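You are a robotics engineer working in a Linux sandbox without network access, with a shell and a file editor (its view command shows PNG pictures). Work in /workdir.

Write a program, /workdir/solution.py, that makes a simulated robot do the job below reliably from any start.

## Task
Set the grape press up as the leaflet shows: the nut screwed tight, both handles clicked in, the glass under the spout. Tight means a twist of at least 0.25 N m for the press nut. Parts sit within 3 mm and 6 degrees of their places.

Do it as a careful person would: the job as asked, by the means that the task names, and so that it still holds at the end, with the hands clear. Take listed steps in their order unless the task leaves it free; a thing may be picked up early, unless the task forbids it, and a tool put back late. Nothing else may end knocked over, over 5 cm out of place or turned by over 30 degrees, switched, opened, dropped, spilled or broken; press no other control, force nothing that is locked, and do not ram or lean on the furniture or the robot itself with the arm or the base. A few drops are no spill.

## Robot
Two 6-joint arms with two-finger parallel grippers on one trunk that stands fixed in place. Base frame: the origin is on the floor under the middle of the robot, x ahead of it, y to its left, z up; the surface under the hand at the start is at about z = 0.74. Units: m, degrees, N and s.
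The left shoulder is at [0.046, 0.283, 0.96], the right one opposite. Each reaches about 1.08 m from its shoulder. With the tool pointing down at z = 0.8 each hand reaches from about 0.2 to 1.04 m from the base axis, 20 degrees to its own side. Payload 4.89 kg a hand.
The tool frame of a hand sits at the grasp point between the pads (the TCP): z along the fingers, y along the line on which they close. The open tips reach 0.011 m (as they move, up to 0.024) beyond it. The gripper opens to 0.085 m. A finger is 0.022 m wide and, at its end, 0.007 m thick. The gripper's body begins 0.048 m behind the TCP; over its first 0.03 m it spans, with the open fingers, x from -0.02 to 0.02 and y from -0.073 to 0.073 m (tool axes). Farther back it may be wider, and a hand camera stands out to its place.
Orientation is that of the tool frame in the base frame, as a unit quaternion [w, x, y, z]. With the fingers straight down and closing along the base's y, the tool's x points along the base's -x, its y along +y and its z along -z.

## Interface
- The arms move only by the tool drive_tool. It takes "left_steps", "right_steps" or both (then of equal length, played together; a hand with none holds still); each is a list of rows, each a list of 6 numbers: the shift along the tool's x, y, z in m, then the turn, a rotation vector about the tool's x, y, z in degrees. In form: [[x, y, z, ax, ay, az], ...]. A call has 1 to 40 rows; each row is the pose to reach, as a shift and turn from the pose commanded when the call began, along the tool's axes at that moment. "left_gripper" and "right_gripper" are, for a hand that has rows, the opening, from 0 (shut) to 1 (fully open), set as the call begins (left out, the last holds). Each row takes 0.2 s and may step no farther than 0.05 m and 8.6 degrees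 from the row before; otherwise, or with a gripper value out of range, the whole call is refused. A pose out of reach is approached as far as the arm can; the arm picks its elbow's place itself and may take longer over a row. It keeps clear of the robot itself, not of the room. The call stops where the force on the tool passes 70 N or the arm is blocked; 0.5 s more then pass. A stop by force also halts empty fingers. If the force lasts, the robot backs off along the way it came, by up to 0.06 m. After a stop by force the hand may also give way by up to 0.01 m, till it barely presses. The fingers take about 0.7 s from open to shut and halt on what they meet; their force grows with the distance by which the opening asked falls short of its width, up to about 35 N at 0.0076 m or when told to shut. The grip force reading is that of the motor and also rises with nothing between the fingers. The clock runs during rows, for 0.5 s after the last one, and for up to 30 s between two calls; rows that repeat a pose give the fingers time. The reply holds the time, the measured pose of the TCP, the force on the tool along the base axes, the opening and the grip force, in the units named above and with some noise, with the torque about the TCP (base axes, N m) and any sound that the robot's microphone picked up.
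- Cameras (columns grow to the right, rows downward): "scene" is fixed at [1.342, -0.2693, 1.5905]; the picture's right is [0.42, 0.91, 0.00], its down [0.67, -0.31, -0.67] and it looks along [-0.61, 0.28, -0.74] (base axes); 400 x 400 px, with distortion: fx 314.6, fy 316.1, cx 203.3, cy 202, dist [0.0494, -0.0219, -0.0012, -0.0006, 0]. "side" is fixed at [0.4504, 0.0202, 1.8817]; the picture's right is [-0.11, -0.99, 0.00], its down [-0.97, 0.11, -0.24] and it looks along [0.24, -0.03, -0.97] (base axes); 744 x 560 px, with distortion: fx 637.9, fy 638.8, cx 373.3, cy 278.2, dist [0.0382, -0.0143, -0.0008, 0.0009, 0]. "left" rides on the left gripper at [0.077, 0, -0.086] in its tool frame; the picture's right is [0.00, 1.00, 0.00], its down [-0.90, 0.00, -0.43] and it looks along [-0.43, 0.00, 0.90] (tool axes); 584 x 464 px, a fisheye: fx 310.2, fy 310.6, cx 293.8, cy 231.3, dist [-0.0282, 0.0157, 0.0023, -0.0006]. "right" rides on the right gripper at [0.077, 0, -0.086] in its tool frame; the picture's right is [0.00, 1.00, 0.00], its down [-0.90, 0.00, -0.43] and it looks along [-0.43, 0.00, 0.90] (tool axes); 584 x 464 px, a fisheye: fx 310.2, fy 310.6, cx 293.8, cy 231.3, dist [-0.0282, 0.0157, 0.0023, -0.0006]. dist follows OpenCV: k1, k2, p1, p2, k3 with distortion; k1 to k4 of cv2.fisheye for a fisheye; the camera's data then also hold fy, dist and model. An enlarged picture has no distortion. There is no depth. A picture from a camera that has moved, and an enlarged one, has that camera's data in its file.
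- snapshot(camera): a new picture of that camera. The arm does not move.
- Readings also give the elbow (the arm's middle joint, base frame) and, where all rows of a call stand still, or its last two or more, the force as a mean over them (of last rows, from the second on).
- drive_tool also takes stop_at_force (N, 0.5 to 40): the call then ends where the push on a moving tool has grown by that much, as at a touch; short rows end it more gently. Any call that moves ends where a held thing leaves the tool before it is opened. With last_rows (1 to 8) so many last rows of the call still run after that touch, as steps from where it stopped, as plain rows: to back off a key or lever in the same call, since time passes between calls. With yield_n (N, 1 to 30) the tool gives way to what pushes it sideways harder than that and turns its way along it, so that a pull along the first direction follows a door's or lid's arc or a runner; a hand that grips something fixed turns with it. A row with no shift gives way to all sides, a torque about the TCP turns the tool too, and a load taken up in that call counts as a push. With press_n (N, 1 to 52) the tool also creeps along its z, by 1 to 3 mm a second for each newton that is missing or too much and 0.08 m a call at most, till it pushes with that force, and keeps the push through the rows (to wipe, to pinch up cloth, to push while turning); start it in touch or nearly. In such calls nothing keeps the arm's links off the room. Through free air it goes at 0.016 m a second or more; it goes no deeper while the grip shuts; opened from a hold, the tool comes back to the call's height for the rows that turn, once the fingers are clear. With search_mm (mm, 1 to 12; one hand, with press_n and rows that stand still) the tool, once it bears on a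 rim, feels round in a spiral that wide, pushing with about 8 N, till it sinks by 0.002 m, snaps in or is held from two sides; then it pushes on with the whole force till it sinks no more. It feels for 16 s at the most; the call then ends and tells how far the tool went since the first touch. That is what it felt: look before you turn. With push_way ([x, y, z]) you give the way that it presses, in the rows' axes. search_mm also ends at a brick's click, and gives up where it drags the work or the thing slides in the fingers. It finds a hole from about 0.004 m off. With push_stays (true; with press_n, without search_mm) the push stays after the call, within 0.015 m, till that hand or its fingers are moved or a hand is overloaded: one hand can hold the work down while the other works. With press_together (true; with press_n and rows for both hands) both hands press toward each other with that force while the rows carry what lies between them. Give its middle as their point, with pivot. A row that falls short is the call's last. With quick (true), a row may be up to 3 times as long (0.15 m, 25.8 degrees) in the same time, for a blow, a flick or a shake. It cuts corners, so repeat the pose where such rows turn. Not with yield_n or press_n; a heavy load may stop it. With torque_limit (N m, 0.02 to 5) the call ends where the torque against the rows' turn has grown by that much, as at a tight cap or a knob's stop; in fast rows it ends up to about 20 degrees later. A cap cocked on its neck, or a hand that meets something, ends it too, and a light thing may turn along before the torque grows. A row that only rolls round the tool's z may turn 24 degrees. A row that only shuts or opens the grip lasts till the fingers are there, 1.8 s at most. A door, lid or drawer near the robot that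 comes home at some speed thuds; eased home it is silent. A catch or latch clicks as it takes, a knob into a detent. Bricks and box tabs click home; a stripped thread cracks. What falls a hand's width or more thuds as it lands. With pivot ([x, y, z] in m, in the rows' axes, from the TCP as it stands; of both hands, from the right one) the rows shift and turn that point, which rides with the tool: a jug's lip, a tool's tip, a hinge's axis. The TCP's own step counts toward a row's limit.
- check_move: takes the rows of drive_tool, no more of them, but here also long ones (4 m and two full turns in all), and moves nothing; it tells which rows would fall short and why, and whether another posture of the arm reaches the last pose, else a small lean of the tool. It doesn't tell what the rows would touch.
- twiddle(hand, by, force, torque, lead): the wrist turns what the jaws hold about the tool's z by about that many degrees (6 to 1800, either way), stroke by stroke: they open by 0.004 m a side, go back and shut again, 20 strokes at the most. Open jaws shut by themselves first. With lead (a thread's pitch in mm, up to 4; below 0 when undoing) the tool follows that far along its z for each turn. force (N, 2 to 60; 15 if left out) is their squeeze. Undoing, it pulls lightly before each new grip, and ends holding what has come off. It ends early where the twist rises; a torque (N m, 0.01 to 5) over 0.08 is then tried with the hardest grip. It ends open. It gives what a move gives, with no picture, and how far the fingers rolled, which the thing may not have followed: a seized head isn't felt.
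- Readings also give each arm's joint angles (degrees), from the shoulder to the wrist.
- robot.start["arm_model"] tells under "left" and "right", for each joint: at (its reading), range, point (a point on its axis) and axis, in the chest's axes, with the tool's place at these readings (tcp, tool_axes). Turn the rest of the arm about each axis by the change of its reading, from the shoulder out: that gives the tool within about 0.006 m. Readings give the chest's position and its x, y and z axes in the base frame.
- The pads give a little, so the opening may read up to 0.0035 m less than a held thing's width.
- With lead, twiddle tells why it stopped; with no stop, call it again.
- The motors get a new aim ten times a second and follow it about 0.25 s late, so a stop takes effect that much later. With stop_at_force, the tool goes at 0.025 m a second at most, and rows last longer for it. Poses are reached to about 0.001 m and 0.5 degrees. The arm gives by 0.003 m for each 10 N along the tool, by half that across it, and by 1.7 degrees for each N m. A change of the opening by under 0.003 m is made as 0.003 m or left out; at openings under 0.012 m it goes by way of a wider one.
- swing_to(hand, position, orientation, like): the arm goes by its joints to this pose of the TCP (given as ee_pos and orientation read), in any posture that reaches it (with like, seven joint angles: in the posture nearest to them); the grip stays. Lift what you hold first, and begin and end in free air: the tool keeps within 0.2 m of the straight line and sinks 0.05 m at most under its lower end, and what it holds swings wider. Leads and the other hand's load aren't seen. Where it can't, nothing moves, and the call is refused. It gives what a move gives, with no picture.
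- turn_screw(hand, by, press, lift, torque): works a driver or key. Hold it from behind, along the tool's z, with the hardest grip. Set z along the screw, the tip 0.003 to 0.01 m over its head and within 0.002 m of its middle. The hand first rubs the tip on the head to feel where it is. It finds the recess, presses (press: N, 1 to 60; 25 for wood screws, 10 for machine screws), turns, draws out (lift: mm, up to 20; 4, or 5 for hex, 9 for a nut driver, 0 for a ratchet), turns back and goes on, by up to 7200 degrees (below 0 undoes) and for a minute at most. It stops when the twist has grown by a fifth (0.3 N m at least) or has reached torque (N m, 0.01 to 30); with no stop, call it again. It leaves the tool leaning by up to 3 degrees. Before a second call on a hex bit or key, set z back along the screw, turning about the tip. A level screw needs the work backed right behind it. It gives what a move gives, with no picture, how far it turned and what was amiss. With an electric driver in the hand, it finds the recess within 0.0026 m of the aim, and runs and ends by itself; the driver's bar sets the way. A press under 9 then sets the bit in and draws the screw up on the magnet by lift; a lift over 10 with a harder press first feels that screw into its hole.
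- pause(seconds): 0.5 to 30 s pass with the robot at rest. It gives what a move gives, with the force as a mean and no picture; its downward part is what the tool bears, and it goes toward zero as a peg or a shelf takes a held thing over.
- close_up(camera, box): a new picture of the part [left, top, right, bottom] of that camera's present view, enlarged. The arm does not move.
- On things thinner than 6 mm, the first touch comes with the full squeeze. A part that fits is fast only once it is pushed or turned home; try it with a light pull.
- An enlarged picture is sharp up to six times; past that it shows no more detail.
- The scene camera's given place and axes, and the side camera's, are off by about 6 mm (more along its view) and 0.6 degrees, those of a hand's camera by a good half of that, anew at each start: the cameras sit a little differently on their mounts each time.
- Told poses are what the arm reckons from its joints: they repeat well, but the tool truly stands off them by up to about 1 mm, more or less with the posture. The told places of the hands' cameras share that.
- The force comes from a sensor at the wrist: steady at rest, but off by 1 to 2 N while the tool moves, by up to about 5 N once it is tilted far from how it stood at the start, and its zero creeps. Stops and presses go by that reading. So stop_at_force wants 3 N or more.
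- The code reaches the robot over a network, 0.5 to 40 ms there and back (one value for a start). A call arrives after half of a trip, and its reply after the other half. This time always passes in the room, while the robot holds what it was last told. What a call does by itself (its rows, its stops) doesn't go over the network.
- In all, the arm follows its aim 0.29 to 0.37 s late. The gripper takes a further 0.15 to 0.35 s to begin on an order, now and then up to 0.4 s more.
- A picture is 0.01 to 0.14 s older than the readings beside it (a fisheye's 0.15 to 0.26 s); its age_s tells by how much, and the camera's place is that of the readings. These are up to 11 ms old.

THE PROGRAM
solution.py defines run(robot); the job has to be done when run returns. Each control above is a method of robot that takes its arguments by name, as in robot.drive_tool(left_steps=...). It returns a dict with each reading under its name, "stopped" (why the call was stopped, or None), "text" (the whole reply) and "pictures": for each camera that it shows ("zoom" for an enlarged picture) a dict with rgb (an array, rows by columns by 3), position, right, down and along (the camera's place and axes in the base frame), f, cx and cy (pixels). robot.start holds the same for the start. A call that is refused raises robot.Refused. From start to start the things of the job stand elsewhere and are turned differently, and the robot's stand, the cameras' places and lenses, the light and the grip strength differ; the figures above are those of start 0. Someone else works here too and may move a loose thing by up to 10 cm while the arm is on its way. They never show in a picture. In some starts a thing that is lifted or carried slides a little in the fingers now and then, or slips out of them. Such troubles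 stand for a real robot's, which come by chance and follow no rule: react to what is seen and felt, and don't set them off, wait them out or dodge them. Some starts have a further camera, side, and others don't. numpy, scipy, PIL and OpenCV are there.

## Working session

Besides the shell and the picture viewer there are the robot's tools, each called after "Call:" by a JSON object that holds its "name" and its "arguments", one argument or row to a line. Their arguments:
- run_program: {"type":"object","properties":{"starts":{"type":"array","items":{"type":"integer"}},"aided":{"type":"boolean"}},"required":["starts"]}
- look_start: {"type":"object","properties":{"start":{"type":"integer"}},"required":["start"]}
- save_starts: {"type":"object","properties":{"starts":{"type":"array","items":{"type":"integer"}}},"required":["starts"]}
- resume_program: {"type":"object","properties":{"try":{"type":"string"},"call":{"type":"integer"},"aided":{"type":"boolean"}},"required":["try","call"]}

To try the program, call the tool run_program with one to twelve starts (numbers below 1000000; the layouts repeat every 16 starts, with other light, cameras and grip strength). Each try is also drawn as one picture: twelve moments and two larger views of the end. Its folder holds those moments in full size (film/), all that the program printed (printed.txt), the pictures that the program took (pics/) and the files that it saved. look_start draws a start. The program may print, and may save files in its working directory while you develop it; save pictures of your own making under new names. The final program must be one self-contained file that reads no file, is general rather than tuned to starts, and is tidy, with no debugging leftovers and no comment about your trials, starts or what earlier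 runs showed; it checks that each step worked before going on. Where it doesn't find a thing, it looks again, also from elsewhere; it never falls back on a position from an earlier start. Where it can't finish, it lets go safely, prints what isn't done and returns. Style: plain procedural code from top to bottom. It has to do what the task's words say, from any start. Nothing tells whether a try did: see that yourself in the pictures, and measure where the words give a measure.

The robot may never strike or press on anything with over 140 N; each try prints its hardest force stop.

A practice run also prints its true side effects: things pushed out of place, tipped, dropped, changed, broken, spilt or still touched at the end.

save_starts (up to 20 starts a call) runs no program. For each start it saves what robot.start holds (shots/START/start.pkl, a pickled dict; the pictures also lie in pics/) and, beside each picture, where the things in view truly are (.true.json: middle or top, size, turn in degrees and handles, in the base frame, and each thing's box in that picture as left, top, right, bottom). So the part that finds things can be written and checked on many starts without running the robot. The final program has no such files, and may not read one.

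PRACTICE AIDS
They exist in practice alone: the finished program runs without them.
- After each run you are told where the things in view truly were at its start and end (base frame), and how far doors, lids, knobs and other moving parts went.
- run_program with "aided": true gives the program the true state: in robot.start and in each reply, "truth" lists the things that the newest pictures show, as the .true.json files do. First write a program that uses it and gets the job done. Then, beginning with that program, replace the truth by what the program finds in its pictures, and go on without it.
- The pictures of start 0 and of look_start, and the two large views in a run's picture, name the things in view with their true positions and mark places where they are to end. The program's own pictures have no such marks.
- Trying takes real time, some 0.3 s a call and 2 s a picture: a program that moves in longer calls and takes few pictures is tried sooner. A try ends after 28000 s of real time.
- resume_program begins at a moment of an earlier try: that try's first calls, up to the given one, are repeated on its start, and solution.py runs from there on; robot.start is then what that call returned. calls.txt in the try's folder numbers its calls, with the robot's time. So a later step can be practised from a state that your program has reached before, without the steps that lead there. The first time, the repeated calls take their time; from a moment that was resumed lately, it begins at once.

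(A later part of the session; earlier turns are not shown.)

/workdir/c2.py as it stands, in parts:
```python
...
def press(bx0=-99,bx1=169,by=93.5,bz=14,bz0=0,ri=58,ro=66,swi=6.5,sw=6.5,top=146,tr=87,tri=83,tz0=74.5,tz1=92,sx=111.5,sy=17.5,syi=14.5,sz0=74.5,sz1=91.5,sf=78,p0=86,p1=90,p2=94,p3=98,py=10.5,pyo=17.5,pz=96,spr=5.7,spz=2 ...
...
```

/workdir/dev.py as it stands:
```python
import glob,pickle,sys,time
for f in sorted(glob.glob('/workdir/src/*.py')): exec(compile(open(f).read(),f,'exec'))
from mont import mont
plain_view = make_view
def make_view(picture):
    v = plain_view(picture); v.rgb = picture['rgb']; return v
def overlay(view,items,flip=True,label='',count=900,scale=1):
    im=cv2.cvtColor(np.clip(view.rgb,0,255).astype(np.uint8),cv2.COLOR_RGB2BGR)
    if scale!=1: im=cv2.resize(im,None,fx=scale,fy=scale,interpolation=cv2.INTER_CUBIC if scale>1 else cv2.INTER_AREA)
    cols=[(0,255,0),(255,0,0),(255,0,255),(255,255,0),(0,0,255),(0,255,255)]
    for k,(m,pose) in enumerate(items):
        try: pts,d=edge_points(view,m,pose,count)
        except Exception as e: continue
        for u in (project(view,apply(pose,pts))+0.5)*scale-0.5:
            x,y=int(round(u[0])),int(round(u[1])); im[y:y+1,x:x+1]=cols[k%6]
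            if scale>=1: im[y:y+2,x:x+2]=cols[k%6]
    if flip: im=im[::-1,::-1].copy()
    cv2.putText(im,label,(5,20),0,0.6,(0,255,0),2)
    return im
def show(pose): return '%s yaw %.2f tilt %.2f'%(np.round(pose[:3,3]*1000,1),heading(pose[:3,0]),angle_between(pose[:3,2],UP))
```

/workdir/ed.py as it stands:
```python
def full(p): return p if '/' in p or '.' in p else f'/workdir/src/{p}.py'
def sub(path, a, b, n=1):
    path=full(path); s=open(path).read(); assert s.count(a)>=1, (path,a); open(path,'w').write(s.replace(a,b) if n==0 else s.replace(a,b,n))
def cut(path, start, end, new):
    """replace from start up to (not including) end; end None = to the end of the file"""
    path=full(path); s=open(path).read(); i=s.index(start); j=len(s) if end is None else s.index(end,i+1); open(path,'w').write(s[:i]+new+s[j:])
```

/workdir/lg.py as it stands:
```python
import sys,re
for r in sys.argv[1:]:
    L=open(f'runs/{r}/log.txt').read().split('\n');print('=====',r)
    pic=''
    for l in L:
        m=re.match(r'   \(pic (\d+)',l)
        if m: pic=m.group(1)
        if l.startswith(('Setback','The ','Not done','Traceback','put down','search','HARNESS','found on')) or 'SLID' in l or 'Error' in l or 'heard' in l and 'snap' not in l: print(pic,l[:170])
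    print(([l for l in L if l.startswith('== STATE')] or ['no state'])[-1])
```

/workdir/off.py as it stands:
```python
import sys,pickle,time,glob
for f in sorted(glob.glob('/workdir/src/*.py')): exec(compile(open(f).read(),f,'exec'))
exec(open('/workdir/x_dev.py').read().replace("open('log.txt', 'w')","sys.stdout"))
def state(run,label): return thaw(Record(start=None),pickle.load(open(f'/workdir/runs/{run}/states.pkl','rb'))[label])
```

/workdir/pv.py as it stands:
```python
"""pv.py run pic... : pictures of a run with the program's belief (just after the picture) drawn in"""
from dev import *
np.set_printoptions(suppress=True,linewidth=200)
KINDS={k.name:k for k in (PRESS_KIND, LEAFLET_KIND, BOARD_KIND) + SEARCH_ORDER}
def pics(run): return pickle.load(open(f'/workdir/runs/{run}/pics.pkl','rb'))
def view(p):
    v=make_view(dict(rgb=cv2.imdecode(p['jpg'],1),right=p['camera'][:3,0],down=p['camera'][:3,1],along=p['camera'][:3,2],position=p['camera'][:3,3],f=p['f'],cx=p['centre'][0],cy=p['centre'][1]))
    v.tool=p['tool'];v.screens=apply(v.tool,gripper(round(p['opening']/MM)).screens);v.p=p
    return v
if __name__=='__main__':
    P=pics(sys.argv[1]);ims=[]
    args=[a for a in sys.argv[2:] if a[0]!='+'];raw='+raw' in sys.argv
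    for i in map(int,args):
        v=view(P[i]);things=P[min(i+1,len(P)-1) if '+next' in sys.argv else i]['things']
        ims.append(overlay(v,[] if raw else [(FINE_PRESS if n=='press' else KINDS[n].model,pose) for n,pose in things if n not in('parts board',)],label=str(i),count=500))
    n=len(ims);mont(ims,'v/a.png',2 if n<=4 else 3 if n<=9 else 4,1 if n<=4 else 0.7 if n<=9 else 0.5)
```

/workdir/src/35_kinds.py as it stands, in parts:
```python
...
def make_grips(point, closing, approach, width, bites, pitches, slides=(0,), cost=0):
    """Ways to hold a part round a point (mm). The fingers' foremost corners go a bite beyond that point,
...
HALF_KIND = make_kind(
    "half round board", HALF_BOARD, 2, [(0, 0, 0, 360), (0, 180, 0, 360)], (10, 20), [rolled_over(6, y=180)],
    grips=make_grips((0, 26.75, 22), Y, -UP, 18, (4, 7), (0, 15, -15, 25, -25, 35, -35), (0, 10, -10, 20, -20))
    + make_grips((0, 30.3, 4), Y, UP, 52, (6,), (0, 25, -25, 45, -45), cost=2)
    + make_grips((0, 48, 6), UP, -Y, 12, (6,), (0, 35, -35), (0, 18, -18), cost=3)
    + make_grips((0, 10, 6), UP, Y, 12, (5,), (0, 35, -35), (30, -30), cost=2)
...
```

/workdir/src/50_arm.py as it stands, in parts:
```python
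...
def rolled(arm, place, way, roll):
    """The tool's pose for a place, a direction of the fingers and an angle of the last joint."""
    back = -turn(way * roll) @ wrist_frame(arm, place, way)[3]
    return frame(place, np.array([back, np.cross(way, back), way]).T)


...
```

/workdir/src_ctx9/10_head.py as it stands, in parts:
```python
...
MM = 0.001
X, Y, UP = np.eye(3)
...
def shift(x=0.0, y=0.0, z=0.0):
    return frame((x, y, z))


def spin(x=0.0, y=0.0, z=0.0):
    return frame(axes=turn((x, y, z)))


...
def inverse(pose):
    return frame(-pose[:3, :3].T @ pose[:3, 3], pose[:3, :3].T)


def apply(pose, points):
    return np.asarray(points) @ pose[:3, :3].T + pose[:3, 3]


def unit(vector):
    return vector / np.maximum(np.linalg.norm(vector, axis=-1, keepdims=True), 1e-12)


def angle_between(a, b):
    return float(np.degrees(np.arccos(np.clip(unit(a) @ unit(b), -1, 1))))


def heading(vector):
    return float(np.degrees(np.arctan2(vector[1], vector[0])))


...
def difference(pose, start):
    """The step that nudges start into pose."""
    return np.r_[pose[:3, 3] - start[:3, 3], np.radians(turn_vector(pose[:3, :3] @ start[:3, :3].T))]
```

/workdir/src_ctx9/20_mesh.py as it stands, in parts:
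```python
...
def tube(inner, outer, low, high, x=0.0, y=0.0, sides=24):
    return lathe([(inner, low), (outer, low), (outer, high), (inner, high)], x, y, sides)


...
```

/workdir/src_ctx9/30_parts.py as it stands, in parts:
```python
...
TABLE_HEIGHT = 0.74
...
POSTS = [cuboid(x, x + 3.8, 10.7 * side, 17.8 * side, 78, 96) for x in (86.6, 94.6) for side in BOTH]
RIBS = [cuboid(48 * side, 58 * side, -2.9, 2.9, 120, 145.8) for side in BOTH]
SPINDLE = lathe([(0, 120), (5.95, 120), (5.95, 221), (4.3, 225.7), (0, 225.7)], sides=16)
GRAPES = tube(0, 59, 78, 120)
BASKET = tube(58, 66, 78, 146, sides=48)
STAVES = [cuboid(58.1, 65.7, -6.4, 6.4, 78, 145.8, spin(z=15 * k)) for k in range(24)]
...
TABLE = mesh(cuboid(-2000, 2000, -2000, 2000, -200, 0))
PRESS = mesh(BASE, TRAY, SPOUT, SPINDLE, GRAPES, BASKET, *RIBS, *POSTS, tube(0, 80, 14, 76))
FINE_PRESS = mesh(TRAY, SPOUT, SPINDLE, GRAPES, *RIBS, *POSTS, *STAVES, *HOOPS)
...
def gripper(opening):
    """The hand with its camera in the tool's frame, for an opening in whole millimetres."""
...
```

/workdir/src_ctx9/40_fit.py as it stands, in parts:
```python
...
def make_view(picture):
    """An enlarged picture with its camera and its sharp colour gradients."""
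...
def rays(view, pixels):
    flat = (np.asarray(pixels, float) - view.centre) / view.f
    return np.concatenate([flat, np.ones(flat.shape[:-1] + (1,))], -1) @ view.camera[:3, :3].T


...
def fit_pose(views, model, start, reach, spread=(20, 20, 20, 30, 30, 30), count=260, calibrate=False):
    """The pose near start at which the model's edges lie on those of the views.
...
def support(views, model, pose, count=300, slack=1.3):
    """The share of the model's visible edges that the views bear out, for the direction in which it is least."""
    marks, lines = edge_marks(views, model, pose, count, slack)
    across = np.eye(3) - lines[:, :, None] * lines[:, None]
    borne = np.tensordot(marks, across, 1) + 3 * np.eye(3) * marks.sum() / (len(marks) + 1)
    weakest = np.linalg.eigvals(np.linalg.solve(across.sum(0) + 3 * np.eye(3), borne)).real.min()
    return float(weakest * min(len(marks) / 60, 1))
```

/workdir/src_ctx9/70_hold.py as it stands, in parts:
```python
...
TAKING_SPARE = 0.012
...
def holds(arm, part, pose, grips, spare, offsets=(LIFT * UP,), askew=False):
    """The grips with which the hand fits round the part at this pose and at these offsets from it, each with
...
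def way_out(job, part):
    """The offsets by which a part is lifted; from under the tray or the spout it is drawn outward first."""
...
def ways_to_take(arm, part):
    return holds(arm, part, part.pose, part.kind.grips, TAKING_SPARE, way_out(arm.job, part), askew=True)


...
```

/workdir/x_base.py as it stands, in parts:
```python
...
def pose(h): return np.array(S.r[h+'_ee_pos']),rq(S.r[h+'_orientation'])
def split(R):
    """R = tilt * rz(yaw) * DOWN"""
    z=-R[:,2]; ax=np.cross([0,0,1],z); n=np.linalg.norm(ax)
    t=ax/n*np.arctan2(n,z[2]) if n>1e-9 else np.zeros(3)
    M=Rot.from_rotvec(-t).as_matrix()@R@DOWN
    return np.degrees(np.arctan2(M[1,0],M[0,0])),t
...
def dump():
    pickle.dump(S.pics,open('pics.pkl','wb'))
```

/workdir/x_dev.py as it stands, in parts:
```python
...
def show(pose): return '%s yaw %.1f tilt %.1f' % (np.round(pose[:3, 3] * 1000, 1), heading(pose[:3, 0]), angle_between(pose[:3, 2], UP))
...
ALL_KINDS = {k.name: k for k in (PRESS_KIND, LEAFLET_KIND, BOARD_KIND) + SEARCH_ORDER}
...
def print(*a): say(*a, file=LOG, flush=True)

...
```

View /workdir/v/a.png

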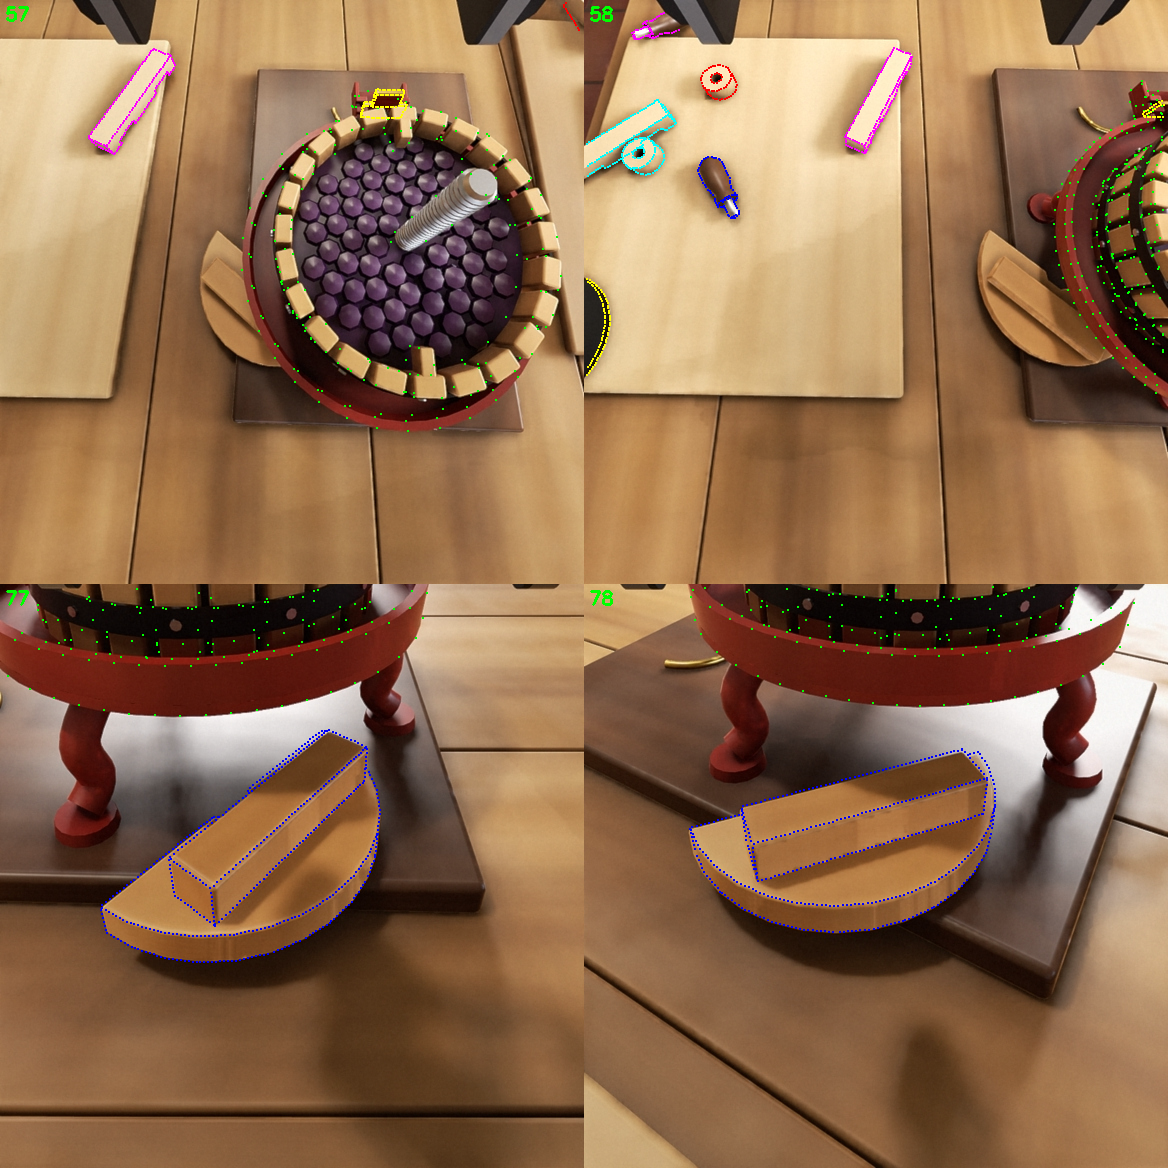

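```bash
cd /workdir && cat > d22.py <<'E'
from off import *
import pv
def V(p):
    v=make_view(dict(rgb=cv2.imdecode(p['jpg'],1),right=p['camera'][:3,0],down=p['camera'][:3,1],along=p['camera'][:3,2],position=p['camera'][:3,3],f=p['f'],cx=p['centre'][0],cy=p['centre'][1]))
    v.screens=apply(p['tool'],gripper(round(p['opening']/MM)).screens);return v
r='028_start123';job=state(r,'setback2');P=pv.pics(r)
print(show(job.press.pose))
inv=inverse(job.press.pose)
def tri(pairs):
    A=np.zeros((3,3));b=np.zeros(3)
    for i,(x,y) in pairs:
        v=V(P[i]);d=unit(rays(v,[583-x,583-y]));M=np.eye(3)-np.outer(d,d);A+=M;b+=M@v.camera[:3,3]
    p=apply(inv,np.linalg.solve(A,b))*1000;print(p.round(1),np.hypot(*p[:2]).round(1),round(heading(p),1))
tri([(77,(87,822-584)),(78,(736-584,763-584))])
tri([(77,(389,717-584)),(78,(1072-584,771-584))])
tri([(77,(82,740-584)),(78,(744-584,700-584))])
tri([(77,(380,675-584)),(78,(1072-584,700-584))])
E
python d22.py; grep -l "^drag" runs/*/log.txt; grep -h -A6 "^drag" runs/*/log.txt | cut -c1-160 | head -60
```

```text
[547.9  43.8 739.6] yaw -1.8 tilt 0.1
[38.7 71.8 17.2] 81.5 61.7
[-80.2   0.8  15.9] 80.2 179.4
[38.1 62.8 45.5] 73.5 58.8
[-73.8  -2.1  41.7] 73.8 -178.4
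runs/023_start34/log.txt
runs/023_start38/log.txt
runs/024_start55/log.txt
runs/024_start57/log.txt
runs/027_start122/log.txt
drag grate [0.    0.045 0.   ] [ 661.8 -298.6  814.6] yaw 178.8 tilt 180.0
   (pic 67 call 150 t=303) 
   (pic 68 call 152 t=305) 
   (pic 69 call 154 t=308) 
   (pic 70 call 156 t=310) 
Traceback (most recent call last):
  File "solution.py", line 1997, in run
--
drag nut [0.    0.045 0.   ] [ 899.8 -243.4  799.1] yaw -177.1 tilt 180.0
   (pic 137 call 374 t=775) 
   (pic 138 call 376 t=777) 
   (pic 139 call 378 t=779) 
   (pic 140 call 380 t=781) 
found nut [ 897.4 -223.4  742.8] yaw 107.1 tilt 12.5 0.63
   (pic 141 call 382 t=796) 
--
drag half round board [-0.045  0.     0.   ] [ 701.6 -173.8  792.7] yaw -170.2 tilt 180.0
   (pic 70 call 172 t=431) 
   (pic 71 call 174 t=433) 
   (pic 72 call 176 t=435) 
   (pic 73 call 178 t=438) 
found half round board [ 651.7 -203.3  766.8] yaw 167.9 tilt 179.1 0.81
   (pic 74 call 180 t=467) 
--
drag grate [-0.023 -0.039  0.   ] [ 706.  -237.5  779.9] yaw -175.8 tilt 180.0
   (pic 63 call 160 t=385) 
   (pic 64 call 162 t=387) 
   (pic 65 call 164 t=389) 
   (pic 66 call 166 t=391) 
found grate [ 668.6 -287.8  751.6] yaw 77.9 tilt 85.4 0.76
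   (pic 67 call 168 t=401) 
--
drag handle [-0.    -0.045  0.   ] [906.3 235.9 784.1] yaw 176.6 tilt 180.0
   (pic 171 call 536 t=1210) 
   (pic 172 call 538 t=1212) 
   (pic 173 call 540 t=1214) 
   (pic 174 call 542 t=1216) 
found handle [899.6 231.8 750.2] yaw -22.4 tilt 91.0 0.49
   (pic 175 call 544 t=1222) 
```

```bash
cd /workdir && python lg.py 026_start103 | head -12; ls runs/026_start103/film; tail -32 runs/026_start103/log.txt | head -30 | cut -c1-120
```

```text
===== 026_start103
129 put down handle [696.6 196.3 761.6] yaw 95.5 tilt 90.0
146 put down handle [696.6 197.6 761.7] yaw -56.9 tilt 90.0
153    [503 drive_tool: stopped in row 8 (left hand): the held thing left the tool | ['heard: thud']]
153 Setback: the handle has slipped out of the fingers
198 found on the press handle [763.2 -49.6 941.8] yaw 112.8 tilt 12.2 0.44
204 Setback: no loose handle is to be seen
211 found on the press handle [766.1 -49.1 945.9] yaw -15.5 tilt 17.0 0.44
251 found on the press handle [763.7 -51.7 946.5] yaw 44.2 tilt 9.5 0.46
257 Setback: no loose handle is to be seen
298 found on the press handle [763.2 -50.4 941.6] yaw -179.4 tilt 10.3 0.47
304 Setback: no loose handle is to be seen
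00_0s.png
01_52s.png
02_93s.png
03_198s.png
04_317s.png
05_488s.png
06_678s.png
07_941s.png
08_1169s.png
09_1439s.png
10_1683s.png
11_1991s.png
    elif not inspect(mount(job, seat), column(job, seat.layer)):
                     ~~~~~^^^^^^^^^^^
  File "solution.py", line 1720, in mount
    arm, hold = fetch(job, seat)
                ~~~~~^^^^^^^^^^^
  File "solution.py", line 1630, in fetch
    part, near, views = locate(job, seat.kind)
                        ~~~~~~^^^^^^^^^^^^^^^^
  File "solution.py", line 1297, in locate
    search_table(job, kind)
    ~~~~~~~~~~~~^^^^^^^^^^^
  File "solution.py", line 1239, in search_table
    views += survey(arm, ALL_PLACES)
             ~~~~~~^^^^^^^^^^^^^^^^^
  File "solution.py", line 1155, in survey
    return overview(arm, [(x, middle + arm.side * y, TABLE_HEIGHT) for x, y in places], 0.39)
  File "solution.py", line 1047, in overview
    return gather(arm, poses)
  File "solution.py", line 1029, in gather
    return [look(arm, *focus) for pose in poses if travel(arm, pose)]
            ~~~~^^^^^^^^^^^^^
  File "solution.py", line 2090, in look
    v = plain_look(arm, *a); job = arm.job
  File "solution.py", line 978, in look
    view = make_view(arm.job.robot.close_up(camera=arm.name, box=box)["pictures"]["zoom"])
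                     ~~~~~~~~~~~~~~~~~~~~~~^^^^^^^^^^^^^^^^^^^^^^^^^^
  File "solution.py", line 2074, in call
    if DEV.calls > DEV.cap: raise OSError('call cap')
                            ^^^^^^^^^^^^^^^^^^^^^^^^^
OSError: call cap
```

```bash
cd /workdir && cp -r src src_ctx10
python - <<'E'
from ed import *
sub('30_parts',"""GRAPES = tube(0, 59, 78, 120)
""","""LEGS = [tube(0, 13, 14, 76, 77 * np.cos(a), 77 * np.sin(a), sides=12) for a in np.radians((-60, 60, 180))]
GRAPES = tube(0, 59, 78, 120)
""")
sub('30_parts',"*RIBS, *POSTS, tube(0, 80, 14, 76))","*RIBS, *POSTS, *LEGS)")
E
cat > t12.py <<'E'
from off import *
import off
job=state('028_start123','setback2')
for t in job.things:
    if t.kind: t.model=t.kind.model
part=[p for p in job.parts if p.kind is HALF_KIND and not p.seat][0];print(show(part.pose))
for arm in job.arms: arm.aim=rolled(arm, np.array([0.45, 0.52 * arm.side, TABLE_HEIGHT + 0.33]), -UP, 0)
print(way_out(job,part))
for arm in job.arms:
    t=time.time();H=ways_to_take(arm,part);print(arm.name,len(H),time.time()-t)
    G=make_grips((0, 26.75, 22), Y, -UP, 18, (4, 7), (35,-35,45,-45,55,-55,65,-65), (0, 10, -10, 20, -20,30,-30))
    H=holds(arm,part,part.pose,G,TAKING_SPARE,way_out(job,part),True)
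    for h in H[:10]: print(round(h.merit,2),(h.grip.pose[:3,3]*1000).round(),h.grip.pose[:3,2].round(2))
E
python t12.py
```

```text
[539.3 111.4 754.1] yaw 50.8 tilt 0.7
[array([-0.01723254,  0.04693655,  0.004     ]), array([-0.01723254,  0.04693655,  0.05      ])]
left 0 2.0124545097351074
-3.14 [22. 27. 35.] [-0.91  0.   -0.42]
-3.38 [39. 27. 40.] [-0.71  0.   -0.71]
-3.4 [32. 27. 35.] [-0.91  0.   -0.42]
-3.48 [31. 27. 38.] [-0.82  0.   -0.57]
-3.65 [41. 27. 38.] [-0.82  0.   -0.57]
-3.71 [39. 27. 40.] [-0.71  0.   -0.71]
-3.77 [34. 27. 38.] [-0.91  0.   -0.42]
-3.78 [39. 27. 43.] [-0.71  0.   -0.71]
-4.02 [42. 27. 35.] [-0.91  0.   -0.42]
-4.02 [42. 27. 41.] [-0.82  0.   -0.57]
right 0 1.0084154605865479
```

```bash
cd /workdir && sed -n '/STATE open7/,/STATE open5/p' runs/028_start131/log.txt | grep -v "^   (pic [0-9]* call [0-9]* t=[0-9]*) *$" | cut -c1-170 | head -150
```

```text
== STATE open7 call 264 t 540.0 real 721 cpu 101
refit notched block [764.9 329.2 760.5] yaw 59.6 tilt 0.8 0.72 [0.69 0.8 ]
holds left 123 51
hold -2.16 2.5 0.012 0.0 [[1.0, -0.0, 0.0, 0.03], [-0.0, -1.0, 0.0, 0.0], [0.0, -0.0, -1.0, 0.024]]
before taking [-0.0 0.2 -0.4 0.2 -0.2 -0.0] 0.92
grip 0.0178 -0.0 34.7 [-0.3  1.1  1.2]
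   (pic 116 call 275 t=571) TRUE held off (tool axes) [ 0.4 -0.4 -0.7] tilt 0 (thought 0)
in hand [-0.1 -0.0 -0.1 0.0 0.3 -0.1] 0.84 
   (pic 117 call 277 t=577) TRUE held off (tool axes) [ 0.1 -0.  -1.2] tilt 0 (thought 0)
in hand [0.1 0.1 0.2 0.0 -0.4 -0.3] 0.78 
   (pic 118 call 278 t=577) TRUE held off (tool axes) [ 0.  -0.1 -1.4] tilt 0 (thought 0)
press [0.3 -0.7 0.0 0.1 0.1 0.3] [0.73]
   (pic 119 call 280 t=580) TRUE held off (tool axes) [ 0.2 -0.2 -1.1] tilt 0 (thought 0)
in hand [0.0 0.2 0.1 0.0 -0.1 0.2] 0.86 
   (pic 120 call 281 t=580) TRUE held off (tool axes) [ 0.2 -0.4 -1.1] tilt 0 (thought 0)
press [-0.3 -0.1 0.1 0.0 0.0 -0.0] [0.67]
touch 0.4 [0.2 0.5 1.6]
press [0.0 0.2 -0.2 -0.0 0.1 0.0] [0.69 0.63]
refit notched block [657.5 135.1 914.1] yaw 90.1 tilt 0.5 0.79 [0.77 0.82]
SITS notched block [0.2 0.3 0.3] 0.5
refit notched block [630.4 162.  900.9] yaw 179.8 tilt 0.7 0.71 [0.68 0.73]
SITS notched block [ 0.3  0.2 -0.7] 0.7
refit notched block [631.  107.8 901.2] yaw 179.9 tilt 1.1 0.8 [0.8  0.81]
SITS notched block [ 0.5  0.8 -0.3] 1.2
refit half round board [630.5 135.1 869. ] yaw 90.0 tilt 1.0 0.66 [0.64 0.68]
SITS half round board [ 0.4  0.5 -0.1] 0.9
refit half round board [630.3 136.8 870.7] yaw -88.9 tilt 1.9 0.52 [0.27 0.74]
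== STATE open6 call 289 t 595.1 real 776 cpu 109
refit notched block [ 725.7 -268.3  760.3] yaw 157.0 tilt 2.4 0.67 [0.51 0.76]
holds right 200 36
hold -2.05 2.5 0.012 0.0 [[1.0, -0.0, 0.0, 0.03], [-0.0, -1.0, 0.0, 0.0], [0.0, -0.0, -1.0, 0.024]]
before taking [0.4 0.1 -1.8 1.0 -0.8 -0.0] 0.89
grip 0.0178 0.1 34.8 [0.6 0.1 0.2]
   (pic 126 call 300 t=624) TRUE held off (tool axes) [-0.8 -0.3  0.9] tilt 0 (thought 0)
in hand [0.2 0.2 0.3 0.0 0.3 0.1] 0.9 
   (pic 127 call 302 t=631) TRUE held off (tool axes) [ 0.9 -1.2  3.2] tilt 3 (thought 0)
in hand [-0.1 0.0 -0.0 0.0 -0.8 -0.0] 0.67 
   (pic 128 call 303 t=631) TRUE held off (tool axes) [ 0.9 -1.2  3.3] tilt 3 (thought 1)
press [0.2 0.3 0.0 -0.0 -0.2 -0.1] [0.72]
   (pic 129 call 305 t=634) TRUE held off (tool axes) [ 0.7 -1.1  3.6] tilt 4 (thought 1)
in hand [-0.1 -0.0 0.1 -0.0 -0.1 0.1] 0.63 
   (pic 130 call 306 t=634) TRUE held off (tool axes) [ 0.8 -1.1  3.5] tilt 4 (thought 1)
press [-0.2 -0.3 -0.1 -0.0 -0.1 0.0] [0.7]
touch 7.0 [0.  0.1 1.1]
touch 8.4 [0.6 0.  1.1]
touch 6.6 [ 0.3 -0.3  0.4]
touch 6.9 [ 0.2 -0.3  0.7]
touch 8.4 [0.5 0.1 0.8]
touch 8.5 [0.3 0.  1.1]
touch 10.3 [ 0.4 -0.1  1.3]
touch 8.2 [ 0.2 -0.1  1. ]
touch 6.6 [0.4 0.  0.2]
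touch 8.2 [ 0.5 -0.5  1.4]
touch 10.6 [-0.1 -0.4  0.5]
   (pic 131 call 331 t=676) TRUE held off (tool axes) [ 1.5 -1.1  3.1] tilt 4 (thought 1)
in hand [-0.2 0.0 -0.1 0.0 -0.4 -0.0] 0.59  [0.6 0.0 0.8 0.0 1.5 0.0] 0.73 [-1.5 0.1 0.8 0.0 -1.8 0.1] 0.6
   (pic 132 call 332 t=676) TRUE held off (tool axes) [ 1.6 -1.1  3.2] tilt 4 (thought 0)
press [0.4 0.1 0.2 -0.0 -0.0 -0.1] [0.7]
   (pic 133 call 334 t=679) TRUE held off (tool axes) [ 1.4 -0.6  2.7] tilt 4 (thought 1)
in hand [-0.0 -0.0 0.2 -0.0 0.0 -0.1] 0.6 
   (pic 134 call 335 t=679) TRUE held off (tool axes) [ 1.5 -0.6  2.6] tilt 4 (thought 0)
press [-0.2 -0.1 -0.2 -0.0 -0.0 0.1] [0.73]
touch 8.2 [ 0.6 -0.2  1.1]
touch 8.3 [ 0.8 -0.5  1.3]
touch 7.0 [ 0.4 -0.7  0.7]
touch 8.1 [ 0.5 -0.4  1.2]
touch 8.1 [ 0.7 -0.1  0.8]
touch 8.6 [ 0.2 -0.5  0.9]
touch 10.7 [ 0.2 -0.5  0.2]
touch 8.3 [ 0.2 -0.5  1.2]
touch 10.6 [ 0.5 -0.2  0.5]
touch 8.2 [ 1.2 -0.4  0.9]
touch 10.5 [ 0.4 -0.1  0.7]
Setback: the notched block doesn't go in
== STATE setback1 call 358 t 719.1 real 881 cpu 113
   (pic 135 call 359 t=719) TRUE held off (tool axes) [ 1.1 -0.6  2.9] tilt 4 (thought 1)
in hand [-0.1 -0.0 0.1 -0.0 0.0 0.0] 0.61 
   (pic 136 call 361 t=726) TRUE held off (tool axes) [-0.2 -0.   3.8] tilt 5 (thought 0)
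in hand [0.0 0.1 0.1 -0.0 0.2 0.1] 0.66 
put down notched block [ 547.4 -147.7  767.5] yaw -179.8 tilt 0.2
press [0.1 0.1 0.2 0.0 0.2 -0.1] [0.58 0.66 0.68]
press [-0.1 0.1 -0.1 -0.0 -0.1 0.1] [0.67 0.67]
refit notched block [656.9 135.8 914.5] yaw 90.3 tilt 0.6 0.8 [0.77 0.79]
SITS notched block [0.  0.2 0.6] 0.6
refit notched block [630.1 161.6 900.9] yaw -177.6 tilt 0.5 0.73 [0.73 0.74]
SITS notched block [ 1.3  0.3 -0.7] 2.6
refit notched block [630.6 109.5 901.3] yaw 178.9 tilt 1.2 0.78 [0.76 0.79]
SITS notched block [-0.5  0.8 -0.3] 1.6
refit half round board [630.4 135.7 869. ] yaw 90.0 tilt 0.8 0.67 [0.63 0.69]
SITS half round board [ 0.4  0.7 -0.1] 0.9
refit half round board [630.1 136.3 870.7] yaw -89.1 tilt 1.8 0.58 [0.49 0.68]
SITS half round board [-0.4  0.1  1.2] 2.0
press [-0.0 0.1 0.4 0.1 0.0 -0.2] [0.65 0.66]
refit grate [629.3  43.5 817.4] yaw 90.6 tilt 2.3 0.67 [0.61 0.71]
SITS grate [-0.8 -0.1 -0.8] -1.5
refit notched block [ 547.5 -148.   761.1] yaw -179.8 tilt 0.5 0.77 [0.71 0.81]
holds right 178 36
hold -2.0 2.48 0.012 0.0 [[0.966, -0.0, -0.259, 0.023], [0.0, -1.0, 0.0, 0.0], [-0.259, -0.0, -0.966, 0.026]]
before taking [-0.2 -0.0 0.0 0.1 0.0 0.0] 0.91
grip 0.0178 -0.1 34.7 [ 0.7 -0.5  1.3]
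   (pic 151 call 398 t=806) TRUE held off (tool axes) [ 0.2 -0.6  0.2] tilt 1 (thought 0)
in hand [0.0 -0.0 0.1 0.0 -0.4 0.3] 0.85 
   (pic 152 call 400 t=812) TRUE held off (tool axes) [ 1.5 -0.8 -1.1] tilt 1 (thought 1)
in hand [-0.1 0.1 -0.2 0.1 0.5 0.0] 0.89 
   (pic 153 call 401 t=812) TRUE held off (tool axes) [ 1.6 -0.9 -0.9] tilt 1 (thought 1)
press [-0.2 -0.2 -0.3 -0.0 -0.1 0.1] [0.68]
   (pic 154 call 403 t=816) TRUE held off (tool axes) [ 1.1 -0.6 -0.8] tilt 1 (thought 0)
in hand [0.0 -0.0 -0.1 0.1 0.1 0.0] 0.85 
   (pic 155 call 404 t=816) TRUE held off (tool axes) [ 1.1 -0.5 -0.7] tilt 1 (thought 1)
press [-0.1 0.2 0.0 0.0 -0.1 -0.1] [0.67]
touch 5.6 [ 0.4  1.5 -0.2]
touch 6.2 [0.4 1.4 0. ]
touch 5.6 [-0.1  1.1  0. ]
touch 5.5 [ 0.   1.6 -0.7]
touch 5.8 [ 0.3  1.1 -0.4]
touch 5.9 [0.5 1.3 0. ]
touch 5.7 [0.2 1.5 0. ]
touch 5.8 [0.4 1.1 0. ]
touch 5.4 [ 0.2  1.6 -0.4]
touch 6.0 [ 0.5  1.4 -0.3]
touch 5.4 [-0.4  1.7 -0.2]
   (pic 156 call 429 t=859) TRUE held off (tool axes) [ 1.5 -0.7 -0.7] tilt 1 (thought 0)
in hand [0.1 0.0 -0.1 0.1 -0.1 0.1] 0.9 
   (pic 157 call 430 t=859) TRUE held off (tool axes) [ 1.4 -0.7 -0.6] tilt 1 (thought 0)
press [0.4 -0.1 0.1 -0.0 0.0 -0.0] [0.69]
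   (pic 158 call 432 t=862) TRUE held off (tool axes) [ 1.  -0.7 -0.8] tilt 1 (thought 0)
in hand [0.1 -0.0 -0.1 0.1 0.1 -0.0] 0.85 
   (pic 159 call 433 t=862) TRUE held off (tool axes) [ 1.  -0.6 -0.7] tilt 1 (thought 1)
press [-0.4 -0.0 -0.3 0.1 -0.0 0.1] [0.7]
touch 6.3 [0.4 1.2 0. ]
touch 6.5 [-0.1  1.6 -0.2]
touch 5.7 [0.2 1.5 0.3]
touch 6.0 [0.4 1.3 0.1]
touch 6.1 [0.2 1.2 0. ]
touch 6.3 [-0.1  1.6 -0.1]
touch 6.1 [0.2 1.5 0. ]
touch 6.1 [ 0.   1.7 -0.1]
touch 6.0 [0.4 1.2 0. ]
touch 6.4 [0.  1.4 0. ]
touch 5.9 [ 0.1  1.8 -0.1]
Setback: the notched block doesn't go in
== STATE setback2 call 456 t 902.8 real 1024 cpu 130
   (pic 160 call 457 t=903) TRUE held off (tool axes) [ 1.1 -0.7 -0.7] tilt 1 (thought 1)
in hand [0.0 -0.0 -0.0 0.1 -0.0 -0.0] 0.87 
   (pic 161 call 459 t=909) TRUE held off (tool axes) [-0.  -0.7  1.9] tilt 2 (thought 0)
in hand [0.2 0.2 0.0 -0.0 0.0 -0.3] 0.8 
put down notched block [ 546.3 -147.5  763.7] yaw 180.0 tilt 0.3
press [0.4 0.1 0.4 0.0 0.2 -0.1] [0.6  0.65 0.68]
press [-0.7 0.3 -0.1 0.0 0.1 -0.1] [0.63 0.53]
refit notched block [656.7 136.  914.9] yaw 90.0 tilt 0.5 0.66 [0.66 0.68]
```

```bash
cd /workdir && cat > d23.py <<'E'
import re,glob
for f in sorted(glob.glob('runs/02[5678]*/log.txt')):
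    L=open(f).read().split('\n');kind=''
    for i,l in enumerate(L):
        m=re.match(r'refit (.*?) \[',l)
        if m: kind=m.group(1)
        m=re.match(r'   \(pic (\d+).*TRUE held off \(tool axes\) \[(.*)\] tilt (\d+) \(thought (\d+)',l)
        if m and L[i+1].startswith('in hand'):
            off=list(map(float,m.group(2).split()));n=sum(o*o for o in off)**.5
            if n>2.8 or abs(int(m.group(3))-int(m.group(4)))>2:
                print(f[5:-8],m.group(1),kind[:8],off,m.group(3),m.group(4),re.sub(r'\[(\S+) \S+ (\S+) \S+ (\S+) \S+\]',r'[\1 \2 \3]',L[i+1][8:]))
E
python d23.py | cut -c1-170 | head -90
```

```text
026_start100 41 grate [0.1, 0.1, 3.7] 1 0 [0.1 0.2 -0.9] 0.71 
026_start100 43 grate [0.0, 0.6, 3.4] 1 0 [-0.2 0.2 -1.2] 0.64 
026_start100 181 glass [15.8, -2.8, 14.0] 17 23 [0.3 0.0 -0.8] 0.09 [6.9 -2.1 1.2] 0.16 [17.3 -9.3 7.2] 0.21
026_start101 37 grate [0.1, 0.1, 2.8] 1 1 [0.4 0.3 -0.5] 0.66 
026_start101 39 grate [-0.7, -0.3, 3.3] 2 1 [-0.1 0.1 -1.5] 0.62 
026_start101 66 half rou [-0.4, 0.2, 1.2] 3 0 [-0.2 0.3 -0.2] 0.79 
026_start101 114 thrust p [1.7, -0.2, 4.5] 2 0 [0.1 0.1 -0.1] 0.11 [1.6 4.8 2.0] 0.63 SLID
026_start102 37 grate [0.2, 0.3, 1.1] 3 0 [-0.4 -0.2 -0.9] 0.73 
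026_start102 39 grate [0.1, -0.1, 1.6] 3 0 [-0.0 -0.0 -0.1] 0.74 
026_start102 118 nut [0.9, -0.2, 4.0] 15 13 [0.2 0.2 -0.6] 0.46  [0.7 3.1 1.3] 0.74 SLID
026_start103 36 grate [1.0, -0.2, 0.4] 0 3 [0.3 -0.0 0.5] 0.75 
026_start103 39 grate [0.8, 0.4, 3.2] 3 0 [0.8 0.6 -0.7] 0.76 
026_start104 37 grate [0.3, 0.1, -0.1] 3 0 [-0.2 -0.1 -0.2] 0.79 
026_start104 39 grate [0.5, -0.5, 0.0] 3 0 [-0.1 -0.0 -0.1] 0.74 
026_start106 92 notched  [-77.6, 0.4, -0.1] 0 0 [-0.0 0.1 0.1] 0.14 [3.4 1.0 0.8] 0.23 [7.6 7.5 7.8] 0.2
026_start107 37 grate [-0.3, -0.1, 1.2] 3 0 [-0.1 0.1 -0.0] 0.7 
026_start107 154 thrust p [-0.3, -0.3, 3.0] 0 0 [0.5 0.5 0.3] 0.43  [-0.2 2.7 -0.2] 0.59 [-0.2 2.7 -0.2] 0.59
026_start109 39 grate [0.1, 0.1, 1.5] 3 0 [-0.4 0.0 -0.7] 0.7 
026_start109 99 notched  [-0.4, 0.4, 5.5] 8 0 [-0.1 0.2 0.3] 0.67 
026_start109 101 notched  [-0.0, -0.6, 4.9] 7 0 [0.1 0.1 -0.2] 0.66 
026_start111 47 half rou [-0.8, 0.0, 3.2] 7 0 [0.1 0.1 -0.3] 0.57  [-2.9 2.5 -4.9] 0.88 SLID
026_start111 152 handle [0.8, -0.7, 1.6] 3 0 [0.1 0.1 0.3] 0.44  [0.7 1.2 3.6] 0.7 SLID
027_start112 105 notched  [0.5, -0.0, 0.1] 0 3 [0.0 -0.0 0.4] 0.85 
027_start112 106 notched  [0.1, 0.6, 0.4] 3 0 [0.1 0.0 0.2] 0.87 
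027_start112 108 notched  [-0.6, 0.8, 0.8] 3 0 [-0.0 0.1 -0.1] 0.92 
027_start116 63 grate [1.2, -0.0, 3.8] 0 0 [0.7 0.2 0.3] 0.47  [-0.5 2.6 -4.4] 0.64 [-0.6 2.7 -4.4] 0.63
027_start116 88 grate [-0.9, -0.3, 1.7] 84 90 [0.3 0.2 0.2] 0.58  [-2.9 3.6 -4.6] 0.73 [-2.8 3.4 -5.0] 0.76
027_start116 89 grate [-1.0, -0.6, 1.4] 7 0 [-0.1 -0.0 0.3] 0.66 
027_start116 91 grate [-0.6, 0.3, 1.7] 7 0 [-0.0 0.1 0.3] 0.68 
027_start117 57 half rou [0.9, -0.2, 2.7] 2 1 [0.1 -0.0 0.3] 0.7 
027_start117 59 half rou [1.1, -0.1, 2.9] 2 0 [0.2 0.2 0.2] 0.79 
027_start117 77 notched  [-0.1, 0.2, 2.9] 3 0 [0.1 0.0 0.7] 0.71 
027_start117 79 notched  [-0.0, 1.3, 2.9] 3 0 [0.1 0.2 0.6] 0.82 
027_start118 63 grate [0.0, -0.0, 0.8] 3 0 [-0.3 0.0 -0.4] 0.69 
027_start118 65 grate [0.2, -0.1, 1.1] 3 0 [-0.3 0.1 -0.4] 0.66 
027_start118 145 nut [-1.4, 0.7, 2.5] 1 0 [-0.1 0.1 -0.1] 0.72 
027_start119 36 grate [0.5, 0.1, 3.6] 0 0 [0.5 0.4 -1.2] 0.53  [0.2 3.1 -1.5] 0.73 [0.2 3.2 -1.5] 0.73
027_start119 39 grate [-0.8, 0.6, 3.2] 2 0 [-0.1 0.1 -0.9] 0.68 
027_start119 162 handle [-1.6, 0.5, 2.7] 7 0 [0.1 0.2 -0.4] 0.58  [-1.6 2.6 -6.0] 0.8 [-1.6 2.6 -6.1] 0.8
027_start119 164 handle [-2.5, 0.4, 2.5] 6 0 [-0.0 -0.1 -0.3] 0.66 
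027_start119 166 handle [-1.9, -0.3, 2.9] 5 0 [0.0 -0.1 -0.3] 0.62 
027_start119 168 handle [-2.1, -0.5, 2.5] 5 0 [0.0 0.1 -0.2] 0.6  [-1.8 2.6 -5.2] 0.84 [-1.8 2.6 -5.2] 0.84
027_start119 170 handle [-1.5, -0.3, 3.0] 5 0 [-0.0 0.1 -0.2] 0.57  [-1.8 2.6 -5.0] 0.84 [-1.8 2.6 -5.0] 0.84
027_start119 171 handle [-1.9, 0.5, 2.3] 85 90 [-0.1 0.1 0.1] 0.64 
027_start120 158 nut [1.0, 0.2, 4.3] 0 0 [0.6 0.2 -1.1] 0.46  [1.3 3.3 0.5] 0.76 SLID
027_start121 37 grate [-0.6, -0.0, 5.7] 0 0 [-0.0 0.0 -0.5] 0.27 [-1.5 6.2 -3.4] 0.64 SLID
027_start121 39 grate [-0.4, -0.2, -0.9] 3 0 [-0.0 0.1 -0.0] 0.63 
027_start121 47 half rou [1.2, -0.1, 1.0] 3 0 [0.2 0.1 -0.2] 0.69 
027_start121 49 half rou [0.5, -0.2, 0.5] 3 0 [0.0 -0.0 0.1] 0.72 
027_start121 53 half rou [0.4, 0.5, 1.2] 3 0 [0.0 0.0 0.1] 0.7 
027_start121 100 notched  [-1.2, 0.0, 1.8] 3 0 [-0.1 0.2 -0.2] 0.49  [-0.9 1.7 0.1] 0.85 SLID
027_start121 101 notched  [0.8, 0.4, 0.3] 3 0 [0.0 -0.0 -0.5] 0.83 
027_start121 103 notched  [0.6, 0.0, -0.0] 3 0 [-0.1 0.2 -0.2] 0.87 
027_start122 63 grate [-0.0, -0.7, 0.7] 3 0 [-0.3 -0.0 -0.4] 0.78 
027_start122 65 grate [0.3, -0.7, 0.0] 3 0 [-0.0 0.1 -0.0] 0.79 
027_start124 38 grate [-0.0, -0.8, 0.1] 3 0 [-0.1 0.0 -0.3] 0.72 
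028_start125 76 notched  [0.3, -0.3, 1.0] 13 16 [0.2 0.1 -0.7] 0.85 
028_start127 39 grate [-0.4, -0.2, 0.6] 3 0 [-0.3 0.1 -0.4] 0.63 
028_start131 127 notched  [0.9, -1.2, 3.2] 3 0 [-0.1 -0.0 -0.8] 0.67 
028_start131 129 notched  [0.7, -1.1, 3.6] 4 1 [-0.1 0.1 -0.1] 0.63 
028_start131 131 notched  [1.5, -1.1, 3.1] 4 1 [-0.2 -0.1 -0.4] 0.59  [0.6 0.8 1.5] 0.73 [-1.5 0.8 -1.8] 0.6
028_start131 133 notched  [1.4, -0.6, 2.7] 4 1 [-0.0 0.2 0.0] 0.6 
028_start131 135 notched  [1.1, -0.6, 2.9] 4 1 [-0.1 0.1 0.0] 0.61 
028_start131 136 notched  [-0.2, -0.0, 3.8] 5 0 [0.0 0.1 0.2] 0.66 
028_start133 39 grate [0.4, -1.2, -0.7] 3 0 [-0.1 0.2 -0.2] 0.73 
028_start156 160 handle [-1.7, -0.2, 2.0] 81 89 [0.0 0.0 -0.3] 0.58  [-1.7 2.7 -7.1] 0.86 [-1.8 2.7 -7.1] 0.86
028_start156 161 handle [-1.6, -0.7, 2.8] 7 0 [-0.0 0.2 -0.2] 0.61 
028_start156 163 handle [-1.5, -0.5, 2.0] 7 0 [-0.0 0.0 -0.0] 0.65 
028_start156 165 handle [-1.2, -0.3, 2.4] 6 1 [-0.0 0.3 0.3] 0.65 
028_start156 167 handle [-1.6, -1.1, 1.7] 7 0 [-0.1 0.2 0.2] 0.65 
028_start156 169 handle [-1.7, -1.1, 1.3] 7 0 [0.0 -0.0 0.1] 0.62 
028_start156 170 handle [-1.4, -0.2, 1.7] 83 90 [-0.1 0.2 0.2] 0.66 
```

```bash
cd /workdir && cat > d24.py <<'E'
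from off import *
import pv,re,sys
def V(p):
    v=make_view(dict(rgb=cv2.imdecode(p['jpg'],1),right=p['camera'][:3,0],down=p['camera'][:3,1],along=p['camera'][:3,2],position=p['camera'][:3,3],f=p['f'],cx=p['centre'][0],cy=p['centre'][1]))
    v.camera=inverse(p['tool'])@v.camera;v.screens=gripper(round(p['opening']/MM)).screens;return v
out=[]
runs=sorted(glob.glob('runs/02[678]*'))[int(sys.argv[1])::2]
for r in runs:
    r=r[5:];P=pv.pics(r);L=open(f'runs/{r}/log.txt').read().split('\n')
    for i,l in enumerate(L):
        m=re.match(r'   \(pic (\d+).*TRUE held',l)
        if not(m and L[i+1].startswith('in hand')): continue
        p=P[int(m.group(1))];kind=ALL_KINDS[p['held']];own=[V(p)];start=p['grasp'];model=kind.model
        c=apply(p['tool']@start,model.middle);t=min(p['truth'],key=lambda t:np.linalg.norm(c-t['centre']))
        res=[]
        for span,pre in ((0.3,np.eye(4)),(4,np.eye(4)),(4,shift(z=0.002)@spin(y=5)),(4,shift(z=0.002)@spin(y=-5)),(10,np.eye(4))):
            g=fit_pose(own,model,pre@start,max(span,1.5)*MM,(span,0.3,span,0.3,2*span,1))
            pose=p['tool']@g
            res.append((support(own,model,g,slack=2.5),support(own,model,g,slack=1.3),*((t['centre']-apply(pose,model.middle))@p['tool'][:3,:3]*1000),t['tilt']-angle_between(pose[:3,2],UP),*(difference(g,start)*[1000,1000,1000,57,57,57])[[0,2,4]]))
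        out.append((r,int(m.group(1)),kind.name,np.array(res)))
pickle.dump(out,open(f'inhand{sys.argv[1]}.pkl','wb'))
E
time (OMP_NUM_THREADS=1 python d24.py 0 & OMP_NUM_THREADS=1 python d24.py 1; wait)
```

```text
real	1m34.288s
user	3m0.315s
sys	0m4.040s
```

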